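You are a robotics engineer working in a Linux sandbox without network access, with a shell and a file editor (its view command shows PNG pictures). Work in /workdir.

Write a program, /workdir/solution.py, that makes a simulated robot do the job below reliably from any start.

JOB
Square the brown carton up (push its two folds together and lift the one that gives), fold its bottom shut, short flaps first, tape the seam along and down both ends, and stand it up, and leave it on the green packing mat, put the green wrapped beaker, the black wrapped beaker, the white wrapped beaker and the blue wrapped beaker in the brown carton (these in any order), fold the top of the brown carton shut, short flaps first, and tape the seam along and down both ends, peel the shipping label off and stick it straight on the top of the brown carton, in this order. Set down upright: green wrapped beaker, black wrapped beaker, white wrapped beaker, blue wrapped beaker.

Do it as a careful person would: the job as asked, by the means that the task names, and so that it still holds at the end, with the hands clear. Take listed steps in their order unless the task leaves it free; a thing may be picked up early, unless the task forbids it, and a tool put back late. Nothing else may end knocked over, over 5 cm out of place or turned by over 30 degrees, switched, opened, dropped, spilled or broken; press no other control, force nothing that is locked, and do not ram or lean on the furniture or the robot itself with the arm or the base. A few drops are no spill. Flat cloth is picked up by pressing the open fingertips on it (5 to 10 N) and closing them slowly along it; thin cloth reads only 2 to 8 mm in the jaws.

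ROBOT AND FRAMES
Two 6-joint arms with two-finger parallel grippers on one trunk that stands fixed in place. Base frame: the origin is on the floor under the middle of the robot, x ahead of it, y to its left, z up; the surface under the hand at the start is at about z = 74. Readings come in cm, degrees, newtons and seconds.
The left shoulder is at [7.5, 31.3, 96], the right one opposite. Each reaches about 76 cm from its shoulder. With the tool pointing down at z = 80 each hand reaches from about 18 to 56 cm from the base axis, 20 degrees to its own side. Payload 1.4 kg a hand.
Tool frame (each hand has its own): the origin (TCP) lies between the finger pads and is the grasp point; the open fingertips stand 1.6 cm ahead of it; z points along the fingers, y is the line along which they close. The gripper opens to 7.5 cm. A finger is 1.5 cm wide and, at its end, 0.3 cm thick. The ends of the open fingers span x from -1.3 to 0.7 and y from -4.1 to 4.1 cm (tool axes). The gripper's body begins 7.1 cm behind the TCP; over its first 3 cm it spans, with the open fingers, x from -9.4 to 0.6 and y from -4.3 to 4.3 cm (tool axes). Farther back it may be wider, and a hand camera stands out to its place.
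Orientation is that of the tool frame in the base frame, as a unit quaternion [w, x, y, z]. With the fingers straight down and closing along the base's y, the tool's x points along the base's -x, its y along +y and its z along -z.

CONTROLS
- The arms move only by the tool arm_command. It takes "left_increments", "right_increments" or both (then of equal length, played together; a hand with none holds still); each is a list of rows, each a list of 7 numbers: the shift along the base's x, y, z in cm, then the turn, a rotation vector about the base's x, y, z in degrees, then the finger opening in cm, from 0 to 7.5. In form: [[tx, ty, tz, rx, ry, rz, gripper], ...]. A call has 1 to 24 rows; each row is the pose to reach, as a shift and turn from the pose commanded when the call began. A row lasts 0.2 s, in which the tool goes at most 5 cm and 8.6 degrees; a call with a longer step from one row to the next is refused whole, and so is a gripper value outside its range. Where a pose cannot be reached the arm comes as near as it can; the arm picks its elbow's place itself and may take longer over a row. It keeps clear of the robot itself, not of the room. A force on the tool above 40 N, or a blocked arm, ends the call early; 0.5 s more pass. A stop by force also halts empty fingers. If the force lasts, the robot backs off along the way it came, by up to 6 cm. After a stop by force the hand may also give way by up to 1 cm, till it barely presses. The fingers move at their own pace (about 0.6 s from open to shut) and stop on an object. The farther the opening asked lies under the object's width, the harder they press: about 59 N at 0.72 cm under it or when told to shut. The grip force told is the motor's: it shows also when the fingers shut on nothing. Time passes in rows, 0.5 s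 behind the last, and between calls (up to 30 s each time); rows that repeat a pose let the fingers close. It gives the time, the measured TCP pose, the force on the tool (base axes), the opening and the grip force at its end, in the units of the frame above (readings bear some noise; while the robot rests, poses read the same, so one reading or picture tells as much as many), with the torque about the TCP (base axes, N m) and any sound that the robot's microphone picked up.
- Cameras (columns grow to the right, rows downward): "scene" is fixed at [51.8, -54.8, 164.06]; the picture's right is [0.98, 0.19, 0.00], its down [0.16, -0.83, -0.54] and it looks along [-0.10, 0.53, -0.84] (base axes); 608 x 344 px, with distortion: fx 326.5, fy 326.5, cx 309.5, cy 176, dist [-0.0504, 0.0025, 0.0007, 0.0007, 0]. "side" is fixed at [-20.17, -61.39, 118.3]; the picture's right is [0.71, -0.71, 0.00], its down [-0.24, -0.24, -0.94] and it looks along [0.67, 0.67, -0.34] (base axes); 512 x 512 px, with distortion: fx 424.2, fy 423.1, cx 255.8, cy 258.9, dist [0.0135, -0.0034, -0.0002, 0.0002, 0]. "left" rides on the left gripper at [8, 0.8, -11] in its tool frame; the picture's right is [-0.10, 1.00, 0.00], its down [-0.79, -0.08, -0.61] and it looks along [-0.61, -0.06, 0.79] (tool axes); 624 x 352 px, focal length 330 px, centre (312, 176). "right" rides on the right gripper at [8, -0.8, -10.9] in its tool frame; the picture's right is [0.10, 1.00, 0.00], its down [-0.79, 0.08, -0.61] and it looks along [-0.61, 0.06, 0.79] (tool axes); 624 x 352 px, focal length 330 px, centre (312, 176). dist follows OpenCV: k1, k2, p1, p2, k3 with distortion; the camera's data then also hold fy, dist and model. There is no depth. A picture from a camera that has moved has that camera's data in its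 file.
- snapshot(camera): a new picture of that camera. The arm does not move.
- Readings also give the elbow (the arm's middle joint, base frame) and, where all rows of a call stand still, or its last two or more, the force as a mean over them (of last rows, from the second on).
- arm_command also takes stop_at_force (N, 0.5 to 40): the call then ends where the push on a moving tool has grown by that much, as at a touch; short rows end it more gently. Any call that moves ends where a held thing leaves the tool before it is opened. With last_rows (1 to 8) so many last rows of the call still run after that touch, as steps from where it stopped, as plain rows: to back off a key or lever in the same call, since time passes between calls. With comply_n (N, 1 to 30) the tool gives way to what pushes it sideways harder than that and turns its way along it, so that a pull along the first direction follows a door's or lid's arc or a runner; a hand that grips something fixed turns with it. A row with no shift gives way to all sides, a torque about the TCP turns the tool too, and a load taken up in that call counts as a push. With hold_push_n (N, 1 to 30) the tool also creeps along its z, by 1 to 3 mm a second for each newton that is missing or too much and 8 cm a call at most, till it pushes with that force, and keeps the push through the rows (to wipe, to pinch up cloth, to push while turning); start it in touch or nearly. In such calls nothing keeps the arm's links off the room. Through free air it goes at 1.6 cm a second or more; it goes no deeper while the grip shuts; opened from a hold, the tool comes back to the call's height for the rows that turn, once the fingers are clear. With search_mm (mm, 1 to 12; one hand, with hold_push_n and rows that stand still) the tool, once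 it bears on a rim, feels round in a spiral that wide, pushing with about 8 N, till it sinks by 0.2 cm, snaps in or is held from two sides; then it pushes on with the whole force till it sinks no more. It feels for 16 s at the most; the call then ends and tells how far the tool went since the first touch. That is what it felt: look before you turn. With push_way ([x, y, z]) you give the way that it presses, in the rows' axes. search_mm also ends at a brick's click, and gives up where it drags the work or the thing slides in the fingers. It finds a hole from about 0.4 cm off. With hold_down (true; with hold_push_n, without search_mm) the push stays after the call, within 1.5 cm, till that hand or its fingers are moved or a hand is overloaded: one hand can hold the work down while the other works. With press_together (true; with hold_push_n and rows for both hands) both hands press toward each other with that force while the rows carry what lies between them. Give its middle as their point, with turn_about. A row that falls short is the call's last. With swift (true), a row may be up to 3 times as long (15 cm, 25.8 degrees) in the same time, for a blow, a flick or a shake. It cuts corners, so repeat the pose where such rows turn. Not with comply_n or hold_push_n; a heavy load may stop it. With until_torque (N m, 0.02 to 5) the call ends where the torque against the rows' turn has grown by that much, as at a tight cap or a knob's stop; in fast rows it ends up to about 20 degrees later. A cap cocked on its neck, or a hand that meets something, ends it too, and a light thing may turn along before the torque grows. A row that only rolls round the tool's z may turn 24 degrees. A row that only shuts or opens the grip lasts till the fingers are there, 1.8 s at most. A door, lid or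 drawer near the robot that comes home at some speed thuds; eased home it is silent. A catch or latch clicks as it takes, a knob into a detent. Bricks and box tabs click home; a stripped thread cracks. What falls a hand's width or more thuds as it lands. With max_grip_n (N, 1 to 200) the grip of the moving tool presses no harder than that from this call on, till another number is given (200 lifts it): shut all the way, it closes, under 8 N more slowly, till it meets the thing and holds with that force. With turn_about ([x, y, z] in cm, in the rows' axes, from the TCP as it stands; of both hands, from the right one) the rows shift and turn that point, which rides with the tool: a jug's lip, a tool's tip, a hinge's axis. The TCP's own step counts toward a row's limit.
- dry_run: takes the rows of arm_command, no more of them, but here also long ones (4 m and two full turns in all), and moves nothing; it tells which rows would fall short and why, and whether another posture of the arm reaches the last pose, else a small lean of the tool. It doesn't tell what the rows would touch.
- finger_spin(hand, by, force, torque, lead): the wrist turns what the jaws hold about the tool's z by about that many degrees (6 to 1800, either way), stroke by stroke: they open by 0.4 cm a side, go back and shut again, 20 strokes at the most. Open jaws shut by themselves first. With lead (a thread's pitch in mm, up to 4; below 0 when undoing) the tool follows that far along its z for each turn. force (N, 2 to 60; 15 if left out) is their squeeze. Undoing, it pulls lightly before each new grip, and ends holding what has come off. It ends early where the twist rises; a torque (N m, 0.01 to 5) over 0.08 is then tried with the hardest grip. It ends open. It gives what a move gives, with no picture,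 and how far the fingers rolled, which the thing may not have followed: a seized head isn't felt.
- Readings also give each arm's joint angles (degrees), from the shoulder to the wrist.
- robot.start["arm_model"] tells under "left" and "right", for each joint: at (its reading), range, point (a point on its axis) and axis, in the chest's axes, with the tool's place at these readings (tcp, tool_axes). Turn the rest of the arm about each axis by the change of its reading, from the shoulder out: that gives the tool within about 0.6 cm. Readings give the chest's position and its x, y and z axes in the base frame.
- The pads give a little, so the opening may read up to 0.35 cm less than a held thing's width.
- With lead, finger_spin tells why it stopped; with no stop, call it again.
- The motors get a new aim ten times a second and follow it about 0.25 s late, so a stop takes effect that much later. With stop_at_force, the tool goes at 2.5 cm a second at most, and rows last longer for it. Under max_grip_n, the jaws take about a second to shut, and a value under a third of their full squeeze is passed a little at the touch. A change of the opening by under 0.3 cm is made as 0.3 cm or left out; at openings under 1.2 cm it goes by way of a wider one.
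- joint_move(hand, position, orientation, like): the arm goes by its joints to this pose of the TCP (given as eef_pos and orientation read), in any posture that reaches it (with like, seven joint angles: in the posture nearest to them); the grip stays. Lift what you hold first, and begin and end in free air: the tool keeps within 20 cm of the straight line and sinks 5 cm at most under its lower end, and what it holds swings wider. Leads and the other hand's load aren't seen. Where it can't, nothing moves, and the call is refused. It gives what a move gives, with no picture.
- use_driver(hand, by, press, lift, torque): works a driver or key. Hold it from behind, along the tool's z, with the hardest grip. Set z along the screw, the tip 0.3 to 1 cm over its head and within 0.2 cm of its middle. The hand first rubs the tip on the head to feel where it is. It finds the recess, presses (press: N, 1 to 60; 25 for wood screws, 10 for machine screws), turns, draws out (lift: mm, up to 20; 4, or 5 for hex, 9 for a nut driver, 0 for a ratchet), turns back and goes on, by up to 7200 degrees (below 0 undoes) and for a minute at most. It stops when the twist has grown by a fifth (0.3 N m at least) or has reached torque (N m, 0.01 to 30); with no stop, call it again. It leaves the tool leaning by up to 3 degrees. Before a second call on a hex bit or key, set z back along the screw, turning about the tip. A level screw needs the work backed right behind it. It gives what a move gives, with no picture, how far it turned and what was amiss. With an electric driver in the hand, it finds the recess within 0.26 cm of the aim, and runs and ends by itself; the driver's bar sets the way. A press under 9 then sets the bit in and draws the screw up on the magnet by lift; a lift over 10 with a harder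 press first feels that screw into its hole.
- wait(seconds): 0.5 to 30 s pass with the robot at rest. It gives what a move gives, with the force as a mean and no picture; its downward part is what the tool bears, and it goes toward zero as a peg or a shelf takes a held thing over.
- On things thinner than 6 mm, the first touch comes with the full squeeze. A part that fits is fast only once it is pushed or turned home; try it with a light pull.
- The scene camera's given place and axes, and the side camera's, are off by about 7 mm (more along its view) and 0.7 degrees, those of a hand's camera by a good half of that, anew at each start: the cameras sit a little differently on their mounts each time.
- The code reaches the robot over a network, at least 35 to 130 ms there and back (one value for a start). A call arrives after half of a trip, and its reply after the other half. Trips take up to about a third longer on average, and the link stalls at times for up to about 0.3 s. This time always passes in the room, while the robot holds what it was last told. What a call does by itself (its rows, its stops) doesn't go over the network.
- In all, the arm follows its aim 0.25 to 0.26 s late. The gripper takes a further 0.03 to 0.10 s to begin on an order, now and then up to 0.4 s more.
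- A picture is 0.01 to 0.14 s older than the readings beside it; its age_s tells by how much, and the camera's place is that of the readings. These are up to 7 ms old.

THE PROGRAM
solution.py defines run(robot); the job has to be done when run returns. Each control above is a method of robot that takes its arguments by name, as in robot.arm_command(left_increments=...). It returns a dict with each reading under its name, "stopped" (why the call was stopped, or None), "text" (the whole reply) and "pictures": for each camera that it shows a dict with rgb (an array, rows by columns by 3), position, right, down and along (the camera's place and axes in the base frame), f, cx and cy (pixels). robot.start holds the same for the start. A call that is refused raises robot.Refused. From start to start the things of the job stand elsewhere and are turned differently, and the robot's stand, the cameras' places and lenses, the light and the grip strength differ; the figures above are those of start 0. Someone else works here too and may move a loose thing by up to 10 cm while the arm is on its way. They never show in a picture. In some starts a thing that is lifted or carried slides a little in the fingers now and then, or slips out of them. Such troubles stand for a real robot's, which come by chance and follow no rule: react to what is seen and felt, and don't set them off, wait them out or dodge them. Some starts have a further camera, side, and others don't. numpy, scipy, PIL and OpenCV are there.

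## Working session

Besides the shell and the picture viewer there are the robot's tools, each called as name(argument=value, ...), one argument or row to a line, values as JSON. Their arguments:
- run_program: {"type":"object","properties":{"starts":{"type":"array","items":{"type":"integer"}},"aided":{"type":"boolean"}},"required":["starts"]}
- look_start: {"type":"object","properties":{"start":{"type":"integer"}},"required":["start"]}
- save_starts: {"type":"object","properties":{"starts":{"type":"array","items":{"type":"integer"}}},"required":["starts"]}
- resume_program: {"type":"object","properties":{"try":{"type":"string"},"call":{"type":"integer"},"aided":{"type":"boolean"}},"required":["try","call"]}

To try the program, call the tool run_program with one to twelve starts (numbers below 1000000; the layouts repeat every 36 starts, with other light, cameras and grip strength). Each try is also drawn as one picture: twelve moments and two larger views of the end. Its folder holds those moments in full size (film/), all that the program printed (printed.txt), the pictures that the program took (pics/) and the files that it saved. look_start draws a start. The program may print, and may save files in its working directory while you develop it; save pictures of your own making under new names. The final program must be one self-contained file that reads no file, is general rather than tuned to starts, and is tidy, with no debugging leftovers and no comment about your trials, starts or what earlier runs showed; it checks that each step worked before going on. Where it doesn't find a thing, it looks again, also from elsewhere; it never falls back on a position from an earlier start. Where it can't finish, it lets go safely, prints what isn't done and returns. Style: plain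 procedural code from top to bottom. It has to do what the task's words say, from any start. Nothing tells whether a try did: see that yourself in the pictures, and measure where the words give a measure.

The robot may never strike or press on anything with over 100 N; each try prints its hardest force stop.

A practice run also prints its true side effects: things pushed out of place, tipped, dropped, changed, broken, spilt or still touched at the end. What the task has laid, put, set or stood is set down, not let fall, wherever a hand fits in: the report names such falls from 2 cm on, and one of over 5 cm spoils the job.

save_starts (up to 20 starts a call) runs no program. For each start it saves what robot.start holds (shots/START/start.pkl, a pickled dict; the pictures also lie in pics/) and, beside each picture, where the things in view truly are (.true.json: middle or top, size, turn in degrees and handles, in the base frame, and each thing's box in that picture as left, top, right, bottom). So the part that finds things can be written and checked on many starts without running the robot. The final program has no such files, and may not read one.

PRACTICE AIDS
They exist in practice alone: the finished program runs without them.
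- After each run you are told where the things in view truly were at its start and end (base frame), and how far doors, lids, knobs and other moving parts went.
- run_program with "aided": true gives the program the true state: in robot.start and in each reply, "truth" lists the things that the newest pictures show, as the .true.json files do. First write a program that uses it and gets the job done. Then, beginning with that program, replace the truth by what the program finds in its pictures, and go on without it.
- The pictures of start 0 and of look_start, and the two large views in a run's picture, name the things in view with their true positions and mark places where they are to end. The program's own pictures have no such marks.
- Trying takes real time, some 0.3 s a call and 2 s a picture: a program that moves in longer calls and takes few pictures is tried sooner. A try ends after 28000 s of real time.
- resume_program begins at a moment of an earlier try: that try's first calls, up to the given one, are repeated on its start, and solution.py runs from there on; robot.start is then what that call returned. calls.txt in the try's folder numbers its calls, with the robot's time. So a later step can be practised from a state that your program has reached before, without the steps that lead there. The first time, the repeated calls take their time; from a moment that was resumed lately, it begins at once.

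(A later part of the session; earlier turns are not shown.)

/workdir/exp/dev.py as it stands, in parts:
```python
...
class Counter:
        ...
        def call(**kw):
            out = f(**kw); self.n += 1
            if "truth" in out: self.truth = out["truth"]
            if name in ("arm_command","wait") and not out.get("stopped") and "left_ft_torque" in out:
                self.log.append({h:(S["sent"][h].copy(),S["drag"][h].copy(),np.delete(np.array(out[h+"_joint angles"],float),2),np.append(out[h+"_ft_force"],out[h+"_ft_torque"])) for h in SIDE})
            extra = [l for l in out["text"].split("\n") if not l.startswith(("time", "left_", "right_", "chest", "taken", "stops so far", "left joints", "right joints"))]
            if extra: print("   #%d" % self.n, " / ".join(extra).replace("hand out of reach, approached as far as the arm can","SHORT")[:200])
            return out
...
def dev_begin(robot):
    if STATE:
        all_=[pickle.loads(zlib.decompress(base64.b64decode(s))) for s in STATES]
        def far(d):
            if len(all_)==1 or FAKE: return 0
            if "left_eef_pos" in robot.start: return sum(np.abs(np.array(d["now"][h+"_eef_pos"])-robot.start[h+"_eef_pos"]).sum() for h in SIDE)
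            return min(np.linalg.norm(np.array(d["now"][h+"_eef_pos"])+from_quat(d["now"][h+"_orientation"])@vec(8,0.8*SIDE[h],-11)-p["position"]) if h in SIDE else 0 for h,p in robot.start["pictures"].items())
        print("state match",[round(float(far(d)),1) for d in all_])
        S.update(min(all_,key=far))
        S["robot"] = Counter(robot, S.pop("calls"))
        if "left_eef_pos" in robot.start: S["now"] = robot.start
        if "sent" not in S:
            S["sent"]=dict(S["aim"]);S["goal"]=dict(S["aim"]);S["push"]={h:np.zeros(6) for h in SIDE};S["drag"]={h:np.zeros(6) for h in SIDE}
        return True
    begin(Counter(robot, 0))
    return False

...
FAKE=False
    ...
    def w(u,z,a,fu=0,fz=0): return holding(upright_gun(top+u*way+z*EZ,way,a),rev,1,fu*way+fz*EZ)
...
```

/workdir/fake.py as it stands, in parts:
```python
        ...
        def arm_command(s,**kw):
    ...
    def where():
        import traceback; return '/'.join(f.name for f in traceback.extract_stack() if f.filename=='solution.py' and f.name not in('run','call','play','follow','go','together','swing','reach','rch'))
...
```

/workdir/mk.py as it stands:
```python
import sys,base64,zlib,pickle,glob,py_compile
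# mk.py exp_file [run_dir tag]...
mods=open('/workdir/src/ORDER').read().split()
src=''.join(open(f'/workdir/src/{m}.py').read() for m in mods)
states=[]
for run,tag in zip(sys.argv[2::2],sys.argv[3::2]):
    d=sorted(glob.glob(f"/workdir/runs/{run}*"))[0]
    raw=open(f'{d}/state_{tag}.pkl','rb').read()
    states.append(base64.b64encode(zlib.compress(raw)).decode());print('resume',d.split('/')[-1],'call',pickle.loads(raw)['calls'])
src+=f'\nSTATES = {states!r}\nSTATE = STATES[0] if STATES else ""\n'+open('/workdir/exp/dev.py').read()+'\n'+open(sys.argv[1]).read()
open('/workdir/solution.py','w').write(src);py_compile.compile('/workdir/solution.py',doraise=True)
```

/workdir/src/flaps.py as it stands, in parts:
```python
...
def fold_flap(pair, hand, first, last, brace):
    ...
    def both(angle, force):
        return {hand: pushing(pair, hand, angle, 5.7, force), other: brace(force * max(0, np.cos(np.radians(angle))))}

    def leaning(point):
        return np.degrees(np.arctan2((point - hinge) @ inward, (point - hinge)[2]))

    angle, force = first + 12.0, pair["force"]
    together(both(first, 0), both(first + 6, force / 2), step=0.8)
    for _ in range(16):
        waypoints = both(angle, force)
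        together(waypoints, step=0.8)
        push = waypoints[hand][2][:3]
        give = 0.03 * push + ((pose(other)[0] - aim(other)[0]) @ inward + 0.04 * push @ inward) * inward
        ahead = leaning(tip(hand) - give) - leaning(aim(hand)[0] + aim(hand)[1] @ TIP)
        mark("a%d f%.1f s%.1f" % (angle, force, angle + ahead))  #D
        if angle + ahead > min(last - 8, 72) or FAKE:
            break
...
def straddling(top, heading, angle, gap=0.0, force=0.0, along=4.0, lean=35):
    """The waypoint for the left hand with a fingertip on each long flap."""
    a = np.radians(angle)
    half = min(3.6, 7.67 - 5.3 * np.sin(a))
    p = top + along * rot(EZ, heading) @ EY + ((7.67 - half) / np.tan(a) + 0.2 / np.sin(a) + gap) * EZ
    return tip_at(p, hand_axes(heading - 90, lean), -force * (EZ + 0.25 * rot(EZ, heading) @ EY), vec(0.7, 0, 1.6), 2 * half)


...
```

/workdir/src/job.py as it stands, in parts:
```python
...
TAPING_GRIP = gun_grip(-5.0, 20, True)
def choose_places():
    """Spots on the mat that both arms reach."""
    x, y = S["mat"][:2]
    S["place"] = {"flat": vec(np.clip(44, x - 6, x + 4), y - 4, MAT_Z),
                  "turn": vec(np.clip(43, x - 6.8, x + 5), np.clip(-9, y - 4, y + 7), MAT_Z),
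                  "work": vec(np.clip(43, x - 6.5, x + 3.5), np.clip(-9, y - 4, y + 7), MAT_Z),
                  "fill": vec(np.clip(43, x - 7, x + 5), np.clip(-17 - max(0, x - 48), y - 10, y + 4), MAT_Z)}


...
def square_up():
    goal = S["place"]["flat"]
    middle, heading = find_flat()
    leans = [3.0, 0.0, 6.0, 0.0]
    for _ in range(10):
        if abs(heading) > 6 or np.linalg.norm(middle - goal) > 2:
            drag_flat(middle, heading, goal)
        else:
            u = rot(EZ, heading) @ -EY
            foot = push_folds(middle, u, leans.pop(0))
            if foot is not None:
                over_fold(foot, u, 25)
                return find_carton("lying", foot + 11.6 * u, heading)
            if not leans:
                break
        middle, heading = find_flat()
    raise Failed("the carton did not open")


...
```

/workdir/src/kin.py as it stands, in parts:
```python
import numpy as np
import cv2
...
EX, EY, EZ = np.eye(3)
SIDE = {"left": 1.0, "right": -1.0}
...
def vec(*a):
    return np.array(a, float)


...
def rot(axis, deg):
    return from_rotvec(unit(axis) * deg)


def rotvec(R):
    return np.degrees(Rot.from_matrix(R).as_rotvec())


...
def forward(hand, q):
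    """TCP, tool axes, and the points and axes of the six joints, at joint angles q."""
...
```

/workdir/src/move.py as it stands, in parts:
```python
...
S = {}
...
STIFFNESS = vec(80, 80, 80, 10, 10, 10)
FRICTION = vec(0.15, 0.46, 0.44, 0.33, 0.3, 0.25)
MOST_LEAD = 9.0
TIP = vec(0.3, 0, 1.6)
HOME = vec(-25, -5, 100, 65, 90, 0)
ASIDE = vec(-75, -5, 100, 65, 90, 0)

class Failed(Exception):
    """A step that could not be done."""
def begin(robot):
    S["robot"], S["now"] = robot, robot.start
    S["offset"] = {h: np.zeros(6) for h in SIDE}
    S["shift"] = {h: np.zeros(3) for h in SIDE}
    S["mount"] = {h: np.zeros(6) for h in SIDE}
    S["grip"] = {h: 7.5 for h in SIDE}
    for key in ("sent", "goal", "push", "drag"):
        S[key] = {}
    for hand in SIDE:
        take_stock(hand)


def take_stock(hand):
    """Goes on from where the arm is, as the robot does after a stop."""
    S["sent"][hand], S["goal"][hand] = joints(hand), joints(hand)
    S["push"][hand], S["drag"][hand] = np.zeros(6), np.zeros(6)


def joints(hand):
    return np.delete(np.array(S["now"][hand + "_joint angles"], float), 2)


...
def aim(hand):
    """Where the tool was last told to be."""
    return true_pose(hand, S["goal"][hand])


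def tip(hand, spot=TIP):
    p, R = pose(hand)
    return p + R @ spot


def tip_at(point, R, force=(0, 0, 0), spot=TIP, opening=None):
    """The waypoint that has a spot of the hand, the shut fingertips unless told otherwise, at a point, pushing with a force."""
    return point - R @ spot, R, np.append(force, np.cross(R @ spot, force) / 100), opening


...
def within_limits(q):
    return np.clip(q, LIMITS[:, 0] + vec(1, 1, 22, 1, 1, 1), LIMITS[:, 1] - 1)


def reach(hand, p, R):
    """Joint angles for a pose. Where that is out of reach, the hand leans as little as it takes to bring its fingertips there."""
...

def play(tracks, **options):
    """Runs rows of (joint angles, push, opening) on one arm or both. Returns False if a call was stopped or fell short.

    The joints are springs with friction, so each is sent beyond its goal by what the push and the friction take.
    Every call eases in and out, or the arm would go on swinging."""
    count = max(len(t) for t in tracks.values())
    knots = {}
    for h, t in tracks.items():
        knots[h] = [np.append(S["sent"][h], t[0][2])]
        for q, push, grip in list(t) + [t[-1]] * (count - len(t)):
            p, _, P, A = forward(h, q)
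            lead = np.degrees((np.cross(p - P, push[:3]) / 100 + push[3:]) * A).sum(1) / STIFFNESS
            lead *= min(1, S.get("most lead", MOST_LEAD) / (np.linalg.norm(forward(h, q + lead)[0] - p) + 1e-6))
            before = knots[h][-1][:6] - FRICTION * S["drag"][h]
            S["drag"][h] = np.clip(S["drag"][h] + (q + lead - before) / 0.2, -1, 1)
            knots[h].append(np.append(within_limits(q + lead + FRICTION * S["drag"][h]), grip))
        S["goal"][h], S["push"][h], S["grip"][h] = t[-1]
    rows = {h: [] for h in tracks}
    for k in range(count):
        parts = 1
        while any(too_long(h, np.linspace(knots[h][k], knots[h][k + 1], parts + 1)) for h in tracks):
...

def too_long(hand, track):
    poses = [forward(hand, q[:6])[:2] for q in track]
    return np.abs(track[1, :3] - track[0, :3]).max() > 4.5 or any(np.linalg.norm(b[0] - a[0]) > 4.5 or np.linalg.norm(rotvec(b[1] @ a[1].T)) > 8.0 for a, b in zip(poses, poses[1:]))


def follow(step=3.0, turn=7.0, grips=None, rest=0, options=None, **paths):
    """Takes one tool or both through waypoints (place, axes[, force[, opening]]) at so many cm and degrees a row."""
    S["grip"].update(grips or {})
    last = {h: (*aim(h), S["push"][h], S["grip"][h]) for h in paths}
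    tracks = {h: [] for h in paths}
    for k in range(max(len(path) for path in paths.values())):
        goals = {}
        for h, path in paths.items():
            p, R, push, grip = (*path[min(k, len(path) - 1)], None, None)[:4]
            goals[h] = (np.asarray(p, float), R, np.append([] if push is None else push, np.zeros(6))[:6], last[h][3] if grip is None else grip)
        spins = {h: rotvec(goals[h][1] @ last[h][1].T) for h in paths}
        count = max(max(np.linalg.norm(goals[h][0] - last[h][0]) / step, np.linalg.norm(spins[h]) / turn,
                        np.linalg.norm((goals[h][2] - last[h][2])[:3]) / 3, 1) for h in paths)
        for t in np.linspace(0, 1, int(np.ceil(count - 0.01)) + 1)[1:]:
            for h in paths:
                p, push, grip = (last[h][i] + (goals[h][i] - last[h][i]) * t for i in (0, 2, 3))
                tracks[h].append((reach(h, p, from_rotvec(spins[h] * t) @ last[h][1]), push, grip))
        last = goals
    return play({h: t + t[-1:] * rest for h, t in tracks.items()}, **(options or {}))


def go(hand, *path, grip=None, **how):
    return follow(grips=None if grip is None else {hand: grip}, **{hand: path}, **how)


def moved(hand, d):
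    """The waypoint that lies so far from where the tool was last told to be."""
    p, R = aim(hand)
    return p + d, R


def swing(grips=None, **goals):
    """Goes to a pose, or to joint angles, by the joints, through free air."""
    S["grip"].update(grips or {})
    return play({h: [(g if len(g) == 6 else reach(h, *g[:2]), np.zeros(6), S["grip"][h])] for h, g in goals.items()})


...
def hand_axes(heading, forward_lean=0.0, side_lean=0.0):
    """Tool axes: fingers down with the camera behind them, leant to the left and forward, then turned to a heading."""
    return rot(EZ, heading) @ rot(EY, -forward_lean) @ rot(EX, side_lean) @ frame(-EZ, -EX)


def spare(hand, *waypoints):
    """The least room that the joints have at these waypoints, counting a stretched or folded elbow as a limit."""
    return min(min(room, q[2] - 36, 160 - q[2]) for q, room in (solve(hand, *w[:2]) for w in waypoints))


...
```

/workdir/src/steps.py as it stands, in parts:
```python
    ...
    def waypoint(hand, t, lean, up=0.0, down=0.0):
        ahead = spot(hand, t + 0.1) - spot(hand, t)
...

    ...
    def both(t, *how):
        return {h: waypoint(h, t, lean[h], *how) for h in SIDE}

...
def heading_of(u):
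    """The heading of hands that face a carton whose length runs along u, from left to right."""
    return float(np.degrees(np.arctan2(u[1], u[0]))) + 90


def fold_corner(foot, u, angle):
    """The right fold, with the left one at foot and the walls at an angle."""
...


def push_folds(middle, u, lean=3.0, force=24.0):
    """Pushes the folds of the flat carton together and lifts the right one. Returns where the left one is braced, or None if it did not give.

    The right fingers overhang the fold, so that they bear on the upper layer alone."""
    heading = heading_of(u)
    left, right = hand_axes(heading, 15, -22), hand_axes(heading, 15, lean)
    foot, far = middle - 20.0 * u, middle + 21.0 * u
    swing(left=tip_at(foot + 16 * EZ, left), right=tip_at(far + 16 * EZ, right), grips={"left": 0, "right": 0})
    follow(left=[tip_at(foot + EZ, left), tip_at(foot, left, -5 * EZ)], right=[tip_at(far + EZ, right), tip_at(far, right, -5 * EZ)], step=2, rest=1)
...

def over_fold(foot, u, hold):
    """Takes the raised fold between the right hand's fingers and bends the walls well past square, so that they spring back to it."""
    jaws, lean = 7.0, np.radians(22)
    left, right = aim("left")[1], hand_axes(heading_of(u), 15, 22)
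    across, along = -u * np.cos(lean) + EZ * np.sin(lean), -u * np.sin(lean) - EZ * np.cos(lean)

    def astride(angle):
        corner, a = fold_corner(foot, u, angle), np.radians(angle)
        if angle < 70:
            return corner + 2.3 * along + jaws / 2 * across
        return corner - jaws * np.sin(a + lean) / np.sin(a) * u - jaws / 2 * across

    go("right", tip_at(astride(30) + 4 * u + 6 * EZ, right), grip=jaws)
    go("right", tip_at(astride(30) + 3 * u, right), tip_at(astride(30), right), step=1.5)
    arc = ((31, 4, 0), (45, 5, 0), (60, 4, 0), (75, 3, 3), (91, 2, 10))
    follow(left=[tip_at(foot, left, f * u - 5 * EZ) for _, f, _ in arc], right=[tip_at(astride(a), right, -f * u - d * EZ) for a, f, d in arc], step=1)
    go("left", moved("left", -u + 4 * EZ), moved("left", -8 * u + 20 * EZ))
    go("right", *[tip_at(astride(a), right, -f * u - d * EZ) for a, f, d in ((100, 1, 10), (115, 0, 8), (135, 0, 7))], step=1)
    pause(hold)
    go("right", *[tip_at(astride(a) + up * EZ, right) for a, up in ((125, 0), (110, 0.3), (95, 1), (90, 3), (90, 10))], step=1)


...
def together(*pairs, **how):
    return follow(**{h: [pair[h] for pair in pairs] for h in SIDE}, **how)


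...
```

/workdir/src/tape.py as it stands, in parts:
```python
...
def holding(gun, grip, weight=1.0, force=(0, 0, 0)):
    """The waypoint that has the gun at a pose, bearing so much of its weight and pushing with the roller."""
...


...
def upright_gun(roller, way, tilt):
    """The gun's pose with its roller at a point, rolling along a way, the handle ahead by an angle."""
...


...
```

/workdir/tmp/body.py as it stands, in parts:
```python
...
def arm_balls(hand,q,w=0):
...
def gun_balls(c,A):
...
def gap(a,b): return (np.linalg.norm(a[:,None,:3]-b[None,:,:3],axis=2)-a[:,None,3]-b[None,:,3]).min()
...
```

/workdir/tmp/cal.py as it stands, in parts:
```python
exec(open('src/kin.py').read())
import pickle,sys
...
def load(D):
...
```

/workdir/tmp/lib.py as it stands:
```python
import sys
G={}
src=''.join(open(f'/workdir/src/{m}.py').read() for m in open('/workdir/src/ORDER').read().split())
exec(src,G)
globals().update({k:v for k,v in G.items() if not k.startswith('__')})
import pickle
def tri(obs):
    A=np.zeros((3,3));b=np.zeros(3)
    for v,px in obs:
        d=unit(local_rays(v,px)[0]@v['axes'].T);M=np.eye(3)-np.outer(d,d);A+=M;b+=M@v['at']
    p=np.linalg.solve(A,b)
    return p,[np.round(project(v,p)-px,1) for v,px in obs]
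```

```bash
cd /workdir
cut -c1-210 runs/078_start15/printed.txt | grep -v "^ *$" | sed -n 1,95p
```

```text
calibrated {'left': 945, 'right': 1077} 0.44 [ 36.53 -12.72   0.  ] [ 36.73 -15.02  -0.13]
  gun [ 44.3 -49.2  76.9] 11
SAVED s1 call 68
  flat c [34.9 -23.6 74.8] h14 tilt90 th2 b=0 f=0 l=0 | 
  flat c [37.2 -21.4 74.8] h7 tilt90 th2 b=0 f=0 l=0 | 
  flat c [37.7 -21.0 74.8] h4 tilt90 th2 b=0 f=0 l=0 | 
  flat c [38.5 -20.4 74.8] h3 tilt90 th2 b=0 f=0 l=0 r=-0 | 
  flat c [39.5 -19.7 74.8] h1 tilt90 th2 b=0 f=0 l=0 r=-0 | 
   #106 stopped in row 12 (left hand): the force on the tool passed its limit at 40 N (the readings are from after the stop); the commanded pose is now the measured one
span 34.5
  lying c [39.2 -10.7 82.1] h0 tilt90 th92 b=0 f=0 l=0 r=-0 | 
SAVED s2 call 123
lean 56 -14
  bottom open c [46.3 -8.2 86.8] h12 tilt0 th83 b=-0 f=0 l=-0 r=0 | 
  gun [ 44.3 -49.2  76.9] 11
SAVED s3 call 144
  bottom open c [41.8 -8.7 86.8] h0 tilt0 th89 b=-0 f=0 l=-0 r=0 | 
left (0, 18, 18) [47, 45, 44]
right (0, 18, 18) [32, 40, 48]
  bottom half c [42.1 -8.6 86.8] h0 tilt0 th89 b=-1 f=0 l=88 r=88 | 
  bottom half c [40.8 -9.2 86.8] h48 tilt0 th88 b=-1 f=0 l=88 r=88 | 
SAVED s4 call 189
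  gun [ 44.6 -43.4  77. ] 55
left (0, 44, 28) [23, 22, 18]
right (0, 4, 4) [36, 45, 49]
SAVED held0 call 223
   #231 heard: rip, rip
   #234 heard: rip
   #235 heard: rip, rip
   #236 left SHORT: row 8 (row 8: the arm would meet the other arm; short by 0.4 cm and 0.0 degrees)
   #238 heard: rip, rip
   #239 heard: rip, rip
   #242 heard: rip
   #243 heard: rip
   #245 heard: snap
  bottom shut c [41.1 -9.0 86.8] h51 tilt0 th88 b=90 f=90 l=90 r=90 | 
SAVED s5 call 260
  bottom shut c [41.8 -8.9 86.8] h2 tilt0 th88 b=90 f=90 l=90 r=90 | 
lean 68 -22
  on its side c [41.9 -8.8 82.0] h3 tilt90 th88 b=1 f=1 l=0 r=-0 | 
lean 58 -22
  top open c [41.7 -8.7 79.4] h3 tilt0 th88 b=1 f=1 l=0 r=-0 | 
  top open c [41.8 -16.8 79.4] h-0 tilt0 th88 b=1 f=1 l=0 r=-0 | 
SAVED s6 call 302
  beaker [32.  16.4 74. ] moved 0.0
  beaker [34.9  4.7 74.2] moved 0.5
  beaker [21.8  9.3 74. ] moved 0.0
   #336 left SHORT: row 8 (row 8: the arm would meet the robot's body; short by 1.3 cm and 0.0 degrees)
  beaker [21.8  9.3 74. ] moved 14.2
   #346 right SHORT: row 13 (row 13: the arm would meet the robot's body; short by 0.7 cm and 0.0 degrees)
  beaker [36.6 28.3 74. ] moved 0.0
  beaker [34.9  5.  74.2] moved 0.8
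   #371 stopped in row 6 (right hand): the held thing left the tool; the commanded pose is now the measured one
   #379 left SHORT: row 10 (row 10: the arm would meet the robot's body; short by 0.3 cm and 0.0 degrees)
  beaker [24.6 32.4 74. ] moved 0.0
   #381 left SHORT: row 4 (row 4: the arm would meet the robot's body; short by 1.8 cm and 1.0 degrees)
   #382 left SHORT: row 1 (row 1: the arm would meet the robot's body; short by 0.6 cm and 0.0 degrees)
   #384 left SHORT: row 1 (row 1: the arm would meet the robot's body; short by 0.8 cm and 0.0 degrees)
   #385 left SHORT: row 2 (row 2: the arm would meet the robot's body; short by 0.6 cm and 1.0 degrees)
  beaker [34.6  3.9 74.2] moved 0.5
  top open c [41.8 -16.8 79.4] h-0 tilt0 th88 b=1 f=1 l=0 r=-0 | 
SAVED s7 call 405
left (0, 18, 18) [53, 41, 34]
right (0, 18, 18) [36, 48, 47]
left (0, 18, 18) [53, 41, 34]
right (0, 18, 18) [36, 48, 47]
left (180, -40, -40) [60, 57, 54]
  top half c [47.9 -16.6 79.4] h-10 tilt0 th87 b=1 f=-1 l=63 r=94 | 
  top half c [41.3 -9.5 79.4] h48 tilt0 th87 b=1 f=-1 l=63 r=87 | 
SAVED s8 call 463
  gun [ 44.7 -43.1  77. ] 55
left (0, 36, 24) [20, 22, 20]
right (0, 4, 4) [24, 34, 40]
SAVED held1 call 490
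   #503 left SHORT: row 6 (row 6: the arm would meet the other arm; short by 0.6 cm and 1.0 degrees)
   #504 left SHORT: row 2 (row 2: the arm would meet the other arm; short by 0.8 cm and 3.0 degrees)
   #505 right SHORT: row 2 (row 2: the arm would meet the other arm; short by 0.8 cm and 2.0 degrees)
   #506 right SHORT: row 2 (row 2: the arm would meet the other arm; short by 0.5 cm and 1.0 degrees)
   #507 right SHORT: row 2 (row 2: the arm would meet the other arm; short by 0.5 cm and 1.0 degrees)
   #508 right SHORT: row 2 (row 2: the arm would meet the other arm; short by 0.7 cm and 2.0 degrees)
   #509 right SHORT: row 2 (row 2: the arm would meet the other arm; short by 0.5 cm and 1.0 degrees)
   #510 right SHORT: row 2 (row 2: the arm would meet the other arm; short by 0.5 cm and 2.0 degrees)
   #511 right SHORT: row 2 (row 2: the arm would meet the other arm; short by 0.5 cm and 2.0 degrees)
   #512 right SHORT: row 2 (row 2: the arm would meet the other arm; short by 0.5 cm and 1.0 degrees)
   #513 right SHORT: row 2 (row 2: the arm would meet the other arm; short by 0.6 cm and 1.0 degrees)
   #514 right SHORT: row 1 (row 1: the arm would meet the other arm; short by 0.3 cm and 0.0 degrees)
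   #515 left SHORT: row 1 (row 1: the arm would meet the other arm; short by 0.5 cm and 2.0 degrees)
  gun [ 44.3 -43.1  77. ] 56
   #533 right SHORT: row 1 (row 1: the arm can't take that pose from this posture; short by 0.0 cm and 4.0 degrees)
  shut c [29.1 -21.3 79.5] h-74 tilt0 th88 b=1 f=1 l=63 r=63 | 
FAILED Failed('truth says not shut') [('stage_top_tape', 1327), ('find_carton', 618), ('stub', 1523)]
```

```bash
cd /workdir && cat tmp/body.py; cat fake.py; python3 - <<'E'
import pickle,numpy as np
L=pickle.load(open('/workdir/tmp/layouts.pkl','rb'))
print(type(L), type(L[0]), list(L[0].keys()) if isinstance(L[0],dict) else L[0])
E
```

```text
exec(open('/workdir/tmp/lib.py').read())
def seg(a,b,r,n=6): return [(*(a+(b-a)*t),r) for t in np.linspace(0,1,n)]
def arm_balls(hand,q,w=0):
    p,R,P,A=forward(hand,q)
    f=P[3]-P[2]; kink=unit(np.cross(A[2],f))
    B=seg(P[1],P[2],4.5)+seg(P[2],P[3],4.5,8)+seg(P[3],P[4],4,3)+seg(P[4],p+R@vec(-4.4,0,-10),3.6,3)
    T=lambda *x:p+R@vec(*x)
    for y in(-3,0,3): B+=seg(T(-7.8,y,-8.5),T(-1,y,-8.5),1.8,4)
    for s in(-1,1):
        B+=seg(T(0,s*(w/2+1.2),-6),T(0,s*(w/2+.2),1.2),1.0,4)+seg(T(-7,s*(w/2+.6),-6),T(-1,s*(w/2+.2),1),0.8,4)
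    B+=seg(T(0,0,-14),T(8,0,-12),1.0,3)+[(*T(8.5,0,-12),2.2)]
    return np.array(B)
def gun_balls(c,A):
    T=lambda *x:c+A@vec(*x)
    B=seg(T(-13.5,-1.6,0),T(-3,-1.6,0),1.7)+[(*T(3.7+2.7*np.cos(a),1+2.7*np.sin(a),0),3.2) for a in np.arange(8)*np.pi/4]+seg(T(14.1,-4.8,-1.7),T(14.1,-4.8,1.7),1.4,3)+seg(T(8,-2,-2.5),T(13,-4,-2.5),0.6,3)
    return np.array(B)
def gap(a,b): return (np.linalg.norm(a[:,None,:3]-b[None,:,:3],axis=2)-a[:,None,3]-b[None,:,3]).min()
def room(h,p,R):
    q,r=inverse(h,p,R); return q,min(r,q[2]-34,160-q[2])
# runs solution.py against a robot that just follows the rows (checks reach and crashes only); args = layouts (no state needed)
import sys,pickle,glob,os,numpy as np,base64,zlib
os.chdir('/workdir/tmp')
shot=pickle.load(open('/workdir/shots/1/start.pkl','rb')); L=pickle.load(open('/workdir/tmp/layouts.pkl','rb'))
code=compile(open('/workdir/solution.py').read(),'solution.py','exec')
for lay in [int(a) for a in sys.argv[1:]] or [None]:
    G={};exec(code,G)
    S0=pickle.loads(zlib.decompress(base64.b64decode(G['STATE']))) if G['STATE'] else {'now':shot,'sent':{h:np.delete(np.array(shot[h+'_joint angles'],float),2) for h in G['SIDE']}}
    class Fake:
        Refused=Exception
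        def __init__(s):
            s.now=dict(S0['now']);s.now['text']='time';s.now['pictures']=shot['pictures'];s.now['stopped']=None
            s.q={h:S0['sent'][h].copy() for h in G['SIDE']};s.start=dict(s.now);s.n=0
        def arm_command(s,**kw):
            s.n+=1
            for h in G['SIDE']:
                rows=kw.get(h+'_increments')
                if not rows: continue
                p0,R0=G['forward'](h,s.q[h])[:2];low=(99,0)
                for r in rows:
                    p=p0+r[:3];R=G['from_rotvec'](r[3:6])@R0
                    q,room=G['inverse'](h,p,R);low=min(low,(room,q),key=lambda x:x[0])
                s.q[h]=q
                if low[0]<0.5: print('   LOW ROOM',where(),h,round(low[0]),low[1].round())
                s.now=dict(s.now);s.now[h+'_joint angles']=list(np.insert(s.q[h],2,0));s.now[h+'_eef_pos']=list(p);s.now[h+'_orientation']=G['to_quat'](R);s.now[h+'_width']=r[6]
            return s.now
        def snapshot(s,camera): return s.now
        def wait(s,seconds): return s.now
    def where():
        import traceback; return '/'.join(f.name for f in traceback.extract_stack() if f.filename=='solution.py' and f.name not in('run','call','play','follow','go','together','swing','reach','rch'))
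    _r=G['reach']; bad={}
    def rch(h,p,R):
        q=_r(h,p,R); e=np.linalg.norm(G['rotvec'](G['true_pose'](h,q)[1]@R.T))
        if e>5: k=where()+' '+h[0]; bad[k]=max(bad.get(k,0),round(e))
        return q
    G['reach']=rch
    G['rp']=G['st']=G['rep']=G['quiet']=G['save']=G['dump']=lambda *a,**k:None
    G['FAKET']=L[lay or 1]
    if lay is not None:
        G['survey']=lambda:G['S'].update(mat=np.array([*L[lay]['green packing mat']['top'][:2],0.]))
        G['print']=lambda *a,**k:print(*a,**k) if 'FAILED' in str(a[:1]) else None
    G['FAKE']=True;f=Fake();G['run'](f);print(lay,G['S']['mat'][:2],f.n,'calls; leant:',{k.replace('stage_',''):v for k,v in bad.items()})
<class 'list'> <class 'dict'> ['brown carton', 'green packing mat', 'green wrapped beaker', 'brown carton inside', 'black wrapped beaker', 'white wrapped beaker', 'blue wrapped beaker', 'shipping label', 'brown carton left bottom flap', 'brown carton front bottom flap', 'brown carton back bottom flap', 'brown carton left wall', 'brown carton right bottom flap', 'brown carton back wall', 'brown carton right wall', 'brown carton left top flap']
```

```bash
cd /workdir && python3 - <<'E'
s=open('fake.py').read()
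s=s.replace("for lay in [","""B={};exec(open('/workdir/tmp/body.py').read(),B)
def audit(G,q,w,tag,low):
    b={h:B['arm_balls'](h,q[h],w[h]) for h in q}
    def note(k,v): low[k]=min(low.get(k,99),round(float(v),1))
    note('arms '+tag,B['gap'](b['left'],b['right']))
    for h in b:
        x=b[h][14:]; note('plat '+tag+' '+h[0],(np.hypot(np.maximum(x[:,0]-13,0),np.maximum(x[:,2]-92,0))-x[:,3]).min())
        if 'beaker' not in tag.split('/')[-1] and 'beakers' in G['S']:
            for c in G['S']['beakers']: note('beak '+tag+' '+h[0],(np.hypot(np.maximum(np.hypot(*(x[:,:2]-c[:2]).T)-2.65,0),np.maximum(x[:,2]-81.2,0))-x[:,3]).min())
        if 'label' in G['S'] and 'peel' not in tag:
            c,a=G['S']['label']; d=(x[:,:3]-c)@G['rot'](G['EZ'],a)-[2.6,0,0]
            note('feed '+tag+' '+h[0],(np.linalg.norm(np.maximum(np.column_stack([abs(d[:,0])-6,abs(d[:,1])-6,d[:,2]]),0),axis=1)-x[:,3]).min())
for lay in [""",1)
s=s.replace("""            s.n+=1
""","""            s.n+=1; Q={h:[] for h in G['SIDE']}
""").replace("low=min(low,(room,q),key=lambda x:x[0])","low=min(low,(room,q),key=lambda x:x[0]);Q[h].append(q)")
s=s.replace("""            return s.now
        def snapshot""","""            if AUDIT:
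                for k in range(0,max(map(len,Q.values())),2): audit(G,{h:Q[h][-1-k] if Q[h] else s.q[h] for h in Q},{h:s.now[h+'_width'] for h in Q},where(),LOW)
            return s.now
        def snapshot""")
s=s.replace("    G={};exec(code,G)","    G={};exec(code,G);LOW={};AUDIT=os.environ.get('AUDIT')")
s+="""    if AUDIT: print('   ',{k.replace('stage_',''):v for k,v in LOW.items() if v<float(AUDIT)})
"""
open('fake.py','w').write(s)

s=open('src/steps.py').read()
a=s.index('def push_folds'); b=s.index('def over_fold')
s=s[:a]+'''def push_folds(middle, u, lean, force):
    """Pushes the folds of the flat carton together and lifts the right one. Returns where the left one is braced, or None if it did not give.

    The right fingers overhang the fold, so that they bear on the upper layer alone."""
    heading = heading_of(u)
    left, right = hand_axes(heading, 15, -22), hand_axes(heading, 15, lean)
    foot, far = middle - 20.0 * u, middle + 21.0 * u
    swing(left=tip_at(foot + 16 * EZ, left), right=tip_at(far + 16 * EZ, right), grips={"left": 0, "right": 0})
    follow(left=[tip_at(foot + EZ, left), tip_at(foot, left, -5 * EZ)], right=[tip_at(far + EZ, right), tip_at(far, right, -5 * EZ)], step=2, rest=1)
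    foot, far = tip("left"), tip("right")
    far = foot + 37.3 * u + (far[2] + 0.55 - foot[2]) * EZ
    go("right", tip_at(far + 3.5 * u + 0.3 * EZ, right), tip_at(far + 2.5 * u, right), tip_at(far, right), step=0.8)

    def flat(f, up):
        return {"left": tip_at(foot, left, f * u - 3 * EZ), "right": tip_at(far + up * EZ, right, -f * u)}

    def bent(a, f):
        fold = fold_corner(foot, u, a) + 0.2 * u - min(2.5, 0.6 + a / 30) * EZ
        return {"left": tip_at(foot, hand_axes(heading, 15, -max(22, a - 62)), f * u - 3 * EZ),
                "right": tip_at(fold, hand_axes(heading, 15, min(11, lean + (a - 10) / 4)), -f * u)}

    together(flat(10, 0), flat(13, 1.3), step=0.5)
    foot = foot + ((tip("left") - foot) @ u - 0.8) * u
    together(flat(force, 1.5), flat(force, 1.6), flat(force, 1.8), flat(force, 2.3), flat(force, 3), bent(20, 0.72 * force), bent(30, 0.5 * force), bent(40, 0.4 * force), step=1, most_lead=25)
    together(bent(45, 9))
    span = np.linalg.norm(tip("left") - tip("right"))
    print("span %.1f" % span)  #D
    if not 32 < span < 35.6 and not FAKE:
        together(flat(6, 0.3), flat(0, 0.3), step=1)
        follow(left=[moved("left", 10 * EZ - 0.5 * u)], right=[moved("right", 2 * u + 10 * EZ)])
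        return None
    together(bent(60, 6), bent(75, 4), bent(90, 3), step=1)
    go("right", *[tip_at(fold_corner(foot, u, a) + out * u - 2 * EZ, aim("right")[1]) for a, out in ((70, 0.5), (50, 0.5), (35, 1), (30, 3))], step=1.5)
    go("right", moved("right", 8 * EZ))
    return foot


'''+s[b:]
s=s.replace("    foot = foot + ((tip(\"left\") - foot) @ u - 0.8) * u\n","    slid = ((tip(\"left\") - foot) @ u - 0.8) * u * (not FAKE)\n    foot, far = foot + slid, far + slid\n")
open('src/steps.py','w').write(s)
s=open('src/move.py').read()
s=s.replace('S.get("most lead", MOST_LEAD)','most_lead').replace("def play(tracks, **options)","def play(tracks, most_lead=9.0, **options)").replace("MOST_LEAD = 9.0\n","")
s=s.replace("rest=0, options=None, **paths","rest=0, most_lead=9.0, **paths").replace("for h, t in tracks.items()}, **(options or {}))","for h, t in tracks.items()}, most_lead)")
open('src/move.py','w').write(s)
s=open('src/job.py').read()
s=s.replace("np.clip(44, x - 6, x + 4), y - 4","np.clip(44, x - 6, x + 6), y - 4").replace("np.clip(43, x - 6.8, x + 5), np.clip(-9, y - 4, y + 7)","np.clip(43, x - 6.8, x + 5), np.clip(-9, y - 4, y + 3.5)")
s=s.replace("leans = [3.0, 0.0, 6.0, 0.0]","leans = [(3, 27), (2, 32), (0, 35), (5, 33)]").replace("push_folds(middle, u, leans.pop(0))","push_folds(middle, u, *leans.pop(0))").replace("for _ in range(10):","for _ in range(16):")
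open('src/job.py','w').write(s)
E
python3 mk.py exp/all.py; time AUDIT=2.5 python3 fake.py 15 1 | cut -c1-1500
```

```text
15 [ 37.5 -15. ] 347 calls; leant: {'bottom_flaps/place_carton/shift_carton r': 13, 'upright/place_carton/shift_carton r': 13, 'fill/fill/seat_beaker r': 12, 'top_flaps/place_carton/shift_carton r': 12, 'label/place_carton/shift_carton r': 10}
    {'feed square/square_up/push_folds l': -0.6, 'beak square/square_up/over_fold l': 2.0, 'feed square/square_up/over_fold l': -1.5, 'beak stand/quarter_turn/turn_over l': 0.4, 'arms bottom_tape/close_and_tape/tape_seam': 2.2, 'beak upright/quarter_turn/turn_over l': -1.6, 'plat fill/fill/carry_beaker/bring_beaker l': -1.8, 'plat fill/fill/carry_beaker/bring_beaker/set_grip l': -1.7, 'beak fill/fill/carry_beaker/bring_beaker/set_grip l': -1.0, 'plat top_flaps/place_carton/shift_carton l': 1.9, 'arms top_tape/close_and_tape/tape_seam': 1.9, 'beak top_tape/close_and_tape/tape_seam l': 2.3, 'plat top_tape/close_and_tape/tape_seam r': -0.2, 'beak label/peel_label l': 1.9, 'plat label/place_carton/shift_carton l': 1.3}
1 [42.5 -5. ] 348 calls; leant: {'bottom_flaps/place_carton/shift_carton r': 14, 'upright/place_carton/shift_carton r': 14, 'fill/fill/seat_beaker r': 14, 'top_flaps/place_carton/shift_carton r': 10, 'label/place_carton/shift_carton r': 9}
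    {'beak square/square_up/push_folds l': -0.3, 'beak square/square_up/over_fold l': -1.2, 'beak stand/quarter_turn/turn_over l': 2.4, 'arms bottom_tape/close_and_tape/tape_seam': 2.3, 'beak fill/fill/carry_beaker/bring_beaker/set_grip l': -1.0, 'arms top_tape/close_and_tape/tape_seam': 2.1, 'plat top_tape/close_and_tape/tape_seam r': 1.4, 'beak label/peel_label l': 1.3, 'beak label/peel_label/set_grip l': 2.1}
real	0m22.603s
user	0m22.104s
sys	0m0.393s
```

```bash
cd /workdir && sed -n 364,378p runs/078_start15/calls.txt | cut -c1-120 | tr '\n' ';'; python3 - <<'E'
import pickle,numpy as np,cv2
D=pickle.load(open('/workdir/runs/078_start15/data.pkl','rb'))
for i,d in enumerate(D):
    if i>16: print(i,d['kind'],{n.split()[0]:(x['centre'],x.get('tilt')) for n,x in d['truth'].items() if 'beaker' in n})
E
ls runs/078_start15/pics/*right.png | tr '\n' ' ' | sed 's/runs.078_start15.pics.//g'
```

```text
364 928.0 s arm_command;365 931.9 s arm_command;366 936.3 s arm_command;367 936.4 s snapshot;368 939.1 s arm_command;369 942.3 s arm_command;370 945.3 s arm_command;371 946.9 s arm_command;372 950.8 s arm_command;373 954.3 s arm_command;374 956.3 s arm_command;375 957.8 s arm_command;376 961.0 s arm_command;377 961.1 s snapshot;378 965.1 s arm_command;17 on its side {'green': ([22.3, 10.7, 77.6], 0), 'black': ([36.6, 28.3, 77.6], 0), 'white': ([24.6, 32.4, 77.6], 0), 'blue': ([32.0, 16.4, 77.6], 0)}
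18 top open {'green': ([21.8, 9.3, 77.6], 0), 'black': ([36.6, 28.3, 77.6], 0), 'white': ([24.6, 32.4, 77.6], 0), 'blue': ([32.0, 16.4, 77.6], 0)}
19 top open {'green': ([21.8, 9.3, 77.6], 0), 'black': ([36.6, 28.3, 77.6], 0), 'white': ([24.6, 32.4, 77.6], 0), 'blue': ([32.0, 16.4, 77.6], 0)}
20 beakers {'green': ([21.8, 9.3, 77.6], 0), 'black': ([36.6, 28.3, 77.6], 0), 'white': ([24.6, 32.4, 77.6], 0), 'blue': ([32.0, 16.4, 77.6], 0)}
21 beaker {'green': ([21.8, 9.3, 77.6], 0), 'black': ([36.6, 28.3, 77.6], 0), 'white': ([24.6, 32.4, 77.6], 0), 'blue': ([32.0, 16.4, 77.6], 0)}
22 beaker {'green': ([21.8, 9.3, 77.6], 0), 'black': ([36.6, 28.3, 77.6], 0), 'white': ([24.6, 32.4, 77.6], 0), 'blue': ([34.9, 4.7, 77.8], 0)}
23 beaker {'green': ([21.8, 9.3, 77.6], 0), 'black': ([36.6, 28.3, 77.6], 0), 'white': ([24.6, 32.4, 77.6], 0), 'blue': ([45.7, -23.7, 78.5], 0)}
24 beaker {'green': ([21.8, 9.3, 77.6], 0), 'black': ([36.6, 28.3, 77.6], 0), 'white': ([24.6, 32.4, 77.6], 0), 'blue': ([45.7, -23.7, 78.5], 0)}
25 beaker {'green': ([38.4, -24.0, 78.5], 0), 'black': ([36.6, 28.3, 77.6], 0), 'white': ([24.6, 32.4, 77.6], 0), 'blue': ([45.7, -23.7, 78.5], 0)}
26 beaker {'green': ([38.4, -24.0, 78.5], 0), 'black': ([34.9, 5.0, 77.8], 0), 'white': ([24.6, 32.4, 77.6], 0), 'blue': ([45.7, -23.7, 78.5], 0)}
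27 beaker {'green': ([38.4, -24.0, 78.5], 0), 'black': ([34.6, 3.9, 77.8], 0), 'white': ([24.6, 32.4, 77.6], 0), 'blue': ([45.7, -23.7, 78.5], 0)}
28 beaker {'green': ([38.4, -24.0, 78.5], 0), 'black': ([34.6, 3.9, 77.8], 0), 'white': ([24.6, 32.4, 77.6], 0), 'blue': ([45.7, -23.7, 78.5], 0)}
29 top open {'green': ([38.4, -24.0, 78.5], 0), 'black': ([38.3, -17.0, 78.2], 0), 'white': ([24.6, 32.4, 77.6], 0), 'blue': ([45.7, -23.7, 78.5], 0)}
30 top half {'green': ([43.3, -23.2, 78.5], 0), 'black': ([44.3, -16.2, 78.1], 0), 'white': ([24.6, 32.4, 77.6], 0), 'blue': ([50.5, -24.0, 78.5], 0)}
31 top half {'green': ([44.5, -16.9, 78.5], 0), 'black': ([39.1, -12.4, 78.1], 0), 'white': ([24.6, 32.4, 77.6], 0), 'blue': ([49.0, -11.2, 78.5], 0)}
32 gun {'green': ([44.5, -16.9, 78.5], 0), 'black': ([39.1, -12.4, 78.1], 0), 'white': ([24.6, 32.4, 77.6], 0), 'blue': ([49.0, -11.2, 78.5], 0)}
33 gun {'green': ([37.6, -23.9, 78.5], 0), 'black': ([30.0, -26.0, 78.1], 0), 'white': ([24.6, 32.4, 77.6], 0), 'blue': ([36.5, -18.7, 78.6], 0)}
34 shut {'green': ([37.6, -23.9, 78.5], 0), 'black': ([30.0, -26.0, 78.1], 0), 'white': ([24.6, 32.4, 77.6], 0), 'blue': ([36.5, -18.7, 78.6], 0)}
000_right.png 042_right.png 045_right.png 047_right.png 050_right.png 052_right.png 055_right.png 057_right.png 060_right.png 064_right.png 066_right.png 069_right.png 071_right.png 086_right.png 091_right.png 102_right.png 112_right.png 121_right.png 131_right.png 154_right.png 168_right.png 170_right.png 187_right.png 218_right.png 228_right.png 230_right.png 305_right.png 314_right.png 327_right.png 340_right.png 350_right.png 370_right.png 380_right.png 394_right.png 405_right.png 418_right.png 429_right.png 443_right.png 453_right.png 458_right.png 509_right.png 519_right.png 521_right.png 585_right.png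 596_right.png 
```

```bash
cd /workdir && python3 - <<'E'
s=open('src/move.py').read()
a=s.index('def play('); b=s.index('def too_long')
s=s[:a]+'''def play(tracks, most_lead=9.0, **options):
    """Runs a track of (joint angles, push, opening) on one arm or both.

    The joints are springs with friction, so each is sent beyond its goal by what the push and the friction take.
    A point that the arm falls short of is left out."""
    count = max(len(t) for t in tracks.values())
    knots = {}
    for h, t in tracks.items():
        knots[h] = [np.append(S["sent"][h], t[0][2])]
        for q, push, grip in list(t) + [t[-1]] * (count - len(t)):
            p, _, P, A = forward(h, q)
            lead = np.degrees((np.cross(p - P, push[:3]) / 100 + push[3:]) * A).sum(1) / STIFFNESS
            lead *= min(1, most_lead / (np.linalg.norm(forward(h, q + lead)[0] - p) + 1e-6))
            before = knots[h][-1][:6] - FRICTION * S["drag"][h]
            S["drag"][h] = np.clip(S["drag"][h] + (q + lead - before) / 0.2, -1, 1)
            knots[h].append(np.append(within_limits(q + lead + FRICTION * S["drag"][h]), grip))
        S["goal"][h], S["push"][h], S["grip"][h] = t[-1]
    done = 0
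    for _ in range(8):
        done += send({h: knots[h][done + 1:] for h in tracks}, options)
        if done >= count:
            return
    raise Failed("an arm cannot take its way")


def send(knots, options):
    """Sends rows through motor angles and openings, easing in and out so that the arm does not swing. Returns how many of them it has dealt with."""
    rows, origin = {h: [np.append(S["sent"][h], knots[h][0][6])] for h in knots}, []
    for k in range(len(next(iter(knots.values())))):
        parts = 1
        while any(too_long(h, np.linspace(rows[h][-1], knots[h][k], parts + 1)) for h in knots):
            parts += 1
        for h in knots:
            rows[h] += list(np.linspace(rows[h][-1], knots[h][k], parts + 1)[1:])
        origin += [k + 1] * parts
    for part in np.array_split(np.arange(len(origin)), -(-len(origin) // 22)):
        args = {}
        for h in rows:
            p0, R0 = forward(h, S["sent"][h])[:2]
            track = np.array([rows[h][k + 1] for k in (*part, part[-1], part[-1])])
            eased = np.vstack([S["sent"][h], S["sent"][h], track[:, :6]])
            steps = [(*forward(h, q)[:2], grip) for q, grip in zip((eased[:-2] + eased[1:-1] + eased[2:]) / 3, track[:, 6])]
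            args[h + "_increments"] = [[float(v) for v in (*(p - p0), *rotvec(R @ R0.T), np.clip(grip, 0, 7.5))] for p, R, grip in steps]
            S["sent"][h] = track[-1, :6]
        reply = S["now"] = S["robot"].arm_command(**args, **options)
        S["heard"] += reply["text"].count("snap")
        if reply["stopped"] or "out of reach" in reply["text"]:
            for h in rows:
                S["sent"][h] = joints(h)
            if "passed its limit" in reply["text"] or ("left the tool" in reply["text"] and S["holding"]):
                for h in rows:
                    take_stock(h)
                raise Failed("a hand met something" if "passed its limit" in reply["text"] else "the %s slipped out" % S["holding"])
            row = re.search(r"row (\\d+)", reply["text"])
            return origin[part[min(int(row.group(1)) if row else 99, len(part)) - 1]]
    return origin[-1]


'''+s[b:]
s=s.replace('''    S["grip"] = {h: 7.5 for h in SIDE}
''','''    S["grip"] = {h: 7.5 for h in SIDE}
    S["holding"], S["heard"] = None, 0
''')
s=s.replace("    return play(","    play(").replace("    return follow(","    follow(")
s+='''

def clearance(waypoint, opening, things):
    """The least gap between a hand and things, each given as the middle of its top, heading, half sides and a margin all round."""
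    fingers = [(x * t, side * (opening / 2 + 0.2 + wide * t), 1.2 - 7.2 * t, 0.5 + 0.5 * t) for side in (-1, 1) for x, wide in ((0, 1), (-7, 0.4)) for t in (0, 0.3, 0.65, 1)]
    balls = np.array(HAND_BALLS + fingers)
    at = waypoint[0] + balls[:, :3] @ waypoint[1].T
    gaps = [99.0]
    for top, heading, half, margin in things:
        local = (at - top) @ rot(EZ, heading)
        level = np.hypot(*np.maximum(np.abs(local[:, :2]) - half, 0).T) - margin
        gaps.append((np.hypot(np.maximum(level, 0), np.maximum(local[:, 2], 0)) - balls[:, 3]).min())
    return min(gaps)
'''
s=s.replace('''ASIDE = vec''','''HAND_BALLS = [(x, y, -8.5, 1.8) for x in (-7.8, -4.4, -1) for y in (-3, 0, 3)] + [(-4.4, 0, -12, 3.6), (-4.4, 0, -16.6, 4), (4, 0, -13, 1), (8.5, 0, -12, 2.2)]
PLATFORM = (vec(0, 0, 92), 0, (13, 100), 0)
ASIDE = vec''')
open('src/move.py','w').write(s)
s=open('src/kin.py').read()
s=s.replace("import numpy as np","import re\n\nimport numpy as np")
open('src/kin.py','w').write(s)
s=open('src/steps.py').read()
s=s.replace("    return follow(**{h: [pair","    follow(**{h: [pair")
open('src/steps.py','w').write(s)
s=open('exp/dev.py').read()
s=s.replace('''        S["robot"] = Counter(robot, S.pop("calls"))''','''        S["robot"] = Counter(robot, S.pop("calls")); S.setdefault("holding",None); S.setdefault("heard",0)''')
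open('exp/dev.py','w').write(s)
E
grep -h -m1 -A0 "SHORT" runs/078_start15/printed.txt | head -2
cat > tmp/pin.py <<'E'
exec(open('/workdir/tmp/body.py').read())
S.update(offset={h:np.zeros(6) for h in SIDE},shift={h:np.zeros(3) for h in SIDE})
def sent(h,w):
    q=reach(h,*w[:2]); p,_,P,A=forward(h,q); push=np.append(w[2],np.zeros(6))[:6]
    lead=np.degrees((np.cross(p-P,push[:3])/100+push[3:])*A).sum(1)/STIFFNESS
    return q+lead*min(1,9/(np.linalg.norm(forward(h,q+lead)[0]-p)+1e-6)),q
def pin(top,heading,force,gap,along,fl,sl,ac):
    p=top+rot(EZ,heading)@vec(ac,along,0)+gap*EZ
    return tip_at(p,hand_axes(np.degrees(np.arctan2(p[1]-30,p[0]-6)),fl,sl),-force*EZ,opening=0)
grip=TAPING_GRIP
for fl,sl,ac,al,half in ((40,-32,5.6,0,-2),(40,-32,5.6,0,-3.5),(40,-40,5.6,0,-3.5),(46,-36,5.6,0,-3.5),(40,-32,6.2,1,-3.5),(34,-40,6,1,-3.5),(46,-44,6,0,-3.5)):
  out=[]
  for x,y in ((41,-9),(43,-9),(46,-9),(41,-18),(46,-18)):
    for z in (92.1,84.7):
      top=vec(x,y,z);h=48;way=rot(EZ,h)@EY
      def rolling(a,up,t,ah=0,li=0): return holding(upright_gun(top+a*way+up*EZ,way,t),grip,1,ah*way+li*EZ)
      def g(L,Rr,w=0): return min(gap(arm_balls('left',a,w),arm_balls('right',b,2)) for a,b in zip(sent('left',L),sent('right',Rr)))
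      Rh=rolling(half,1.2,8,.7,-7)
      a=g(straddling(top,h,90,0,15),Rh,4.7); b=min(g(pin(top,h,f,gp,l,fl,sl,ac),Rh) for f,gp,l in ((0,3,3),(0,1.5,al),(15,0,al)))
      P=pin(top,h,15,0,al,fl,sl,ac); c=min(g(P,rolling(half+(9.8-half)*t,1.2,8+46*t,.7,-7)) for t in (.2,.4,.6,.8,1))
      d=min(gap(arm_balls('left',sent('left',P)[1]),gun_balls(*upright_gun(top+(half+(9.8-half)*t)*way+1.2*EZ,way,8+46*t))) for t in (0,.2,.4,.6,.8,1))
      out.append((a,b,c,d,spare('left',P)))
  out=np.array(out); print(fl,sl,ac,al,half,"min",out.min(0).round(1),"first",out[0].round(1))
E
python3 tmp/pin.py
```

```text
   #236 left SHORT: row 8 (row 8: the arm would meet the other arm; short by 0.4 cm and 0.0 degrees)
40 -32 5.6 0 -2 min [  4.8   5.5   4.2   1.5 -23.3] first [ 5.   5.6  5.9  1.6 39.8]
40 -32 5.6 0 -3.5 min [  5.7   5.8   4.2   1.6 -23.3] first [ 5.9  5.9  5.9  1.6 39.8]
40 -40 5.6 0 -3.5 min [  5.7   7.1   4.7   1.6 -34.2] first [ 5.9  7.2  6.4  1.7 33.3]
46 -36 5.6 0 -3.5 min [  5.7   6.9   4.8   1.6 -10.4] first [ 5.9  7.   6.3  1.6 42.8]
40 -32 6.2 1 -3.5 min [  5.7   6.6   4.7   2.2 -22.5] first [ 5.9  6.8  6.3  2.2 43.4]
34 -40 6 1 -3.5 min [  5.7   7.3   4.4   2.1 -45.5] first [ 5.9  7.6  6.4  2.1 26.1]
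46 -44 6 0 -3.5 min [  5.7   8.5   5.5   2.1 -22.6] first [ 5.9  8.6  7.1  2.1 34. ]
```

```bash
cd /workdir && cat >> tmp/pin.py <<'E'
print()
for half,tilt,al,ln in ((-2,8,4,35),(-3.5,8,4,35),(-3.5,3,4,35),(-2,0,4,35),(-3,0,4,42),(-3,2,5.5,42)):
  out=[]
  for x,y in ((41,-9),(43,-9),(46,-9),(41,-18),(46,-18)):
    for z in (92.1,84.7):
      top=vec(x,y,z)
      Rh=rolling(half,1.2,tilt,.7,-7); L=straddling(top,h,90,2,0,al,ln)
      a,b=arm_balls('left',sent('left',L)[0],4.7),arm_balls('right',sent('right',Rh)[0],2)
      d=(np.linalg.norm(a[:,None,:3]-b[None,:,:3],axis=2)-a[:,None,3]-b[None,:,3]); i,j=np.unravel_index(d.argmin(),d.shape)
      out.append((d.min(),i,j,spare('right',Rh),spare('left',L)))
  out=np.array(out); print(half,tilt,al,ln,out[:,0].round(1),out[0,1:3],out[:,3:].min(0))
E
python3 tmp/pin.py | tail -6
```

```text
-2 8 4 35 [1.3 1.2 1.3 1.2 1.3 1.1 1.5 1.3 1.7 1.2] [24. 43.] [33.39 -7.98]
-3.5 8 4 35 [2.7 2.5 2.7 2.5 2.6 2.4 2.8 2.6 3.  2.5] [24. 43.] [35.56 -7.98]
-3.5 3 4 35 [4.4 4.3 4.4 4.2 4.4 4.2 4.6 4.4 4.8 4.4] [24. 43.] [39.25 -7.98]
-2 0 4 35 [4.  3.9 4.  3.9 4.  3.8 4.3 4.1 4.5 4. ] [24. 43.] [39.13 -7.98]
-3 0 4 42 [6.5 6.4 6.5 6.3 6.5 6.3 6.7 6.6 6.7 6.5] [24. 43.] [39.21 20.37]
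-3 2 5.5 42 [7.3 7.1 7.2 7.1 7.2 7.1 7.4 7.3 7.4 7.2] [24. 43.] [39.23 27.8 ]
```

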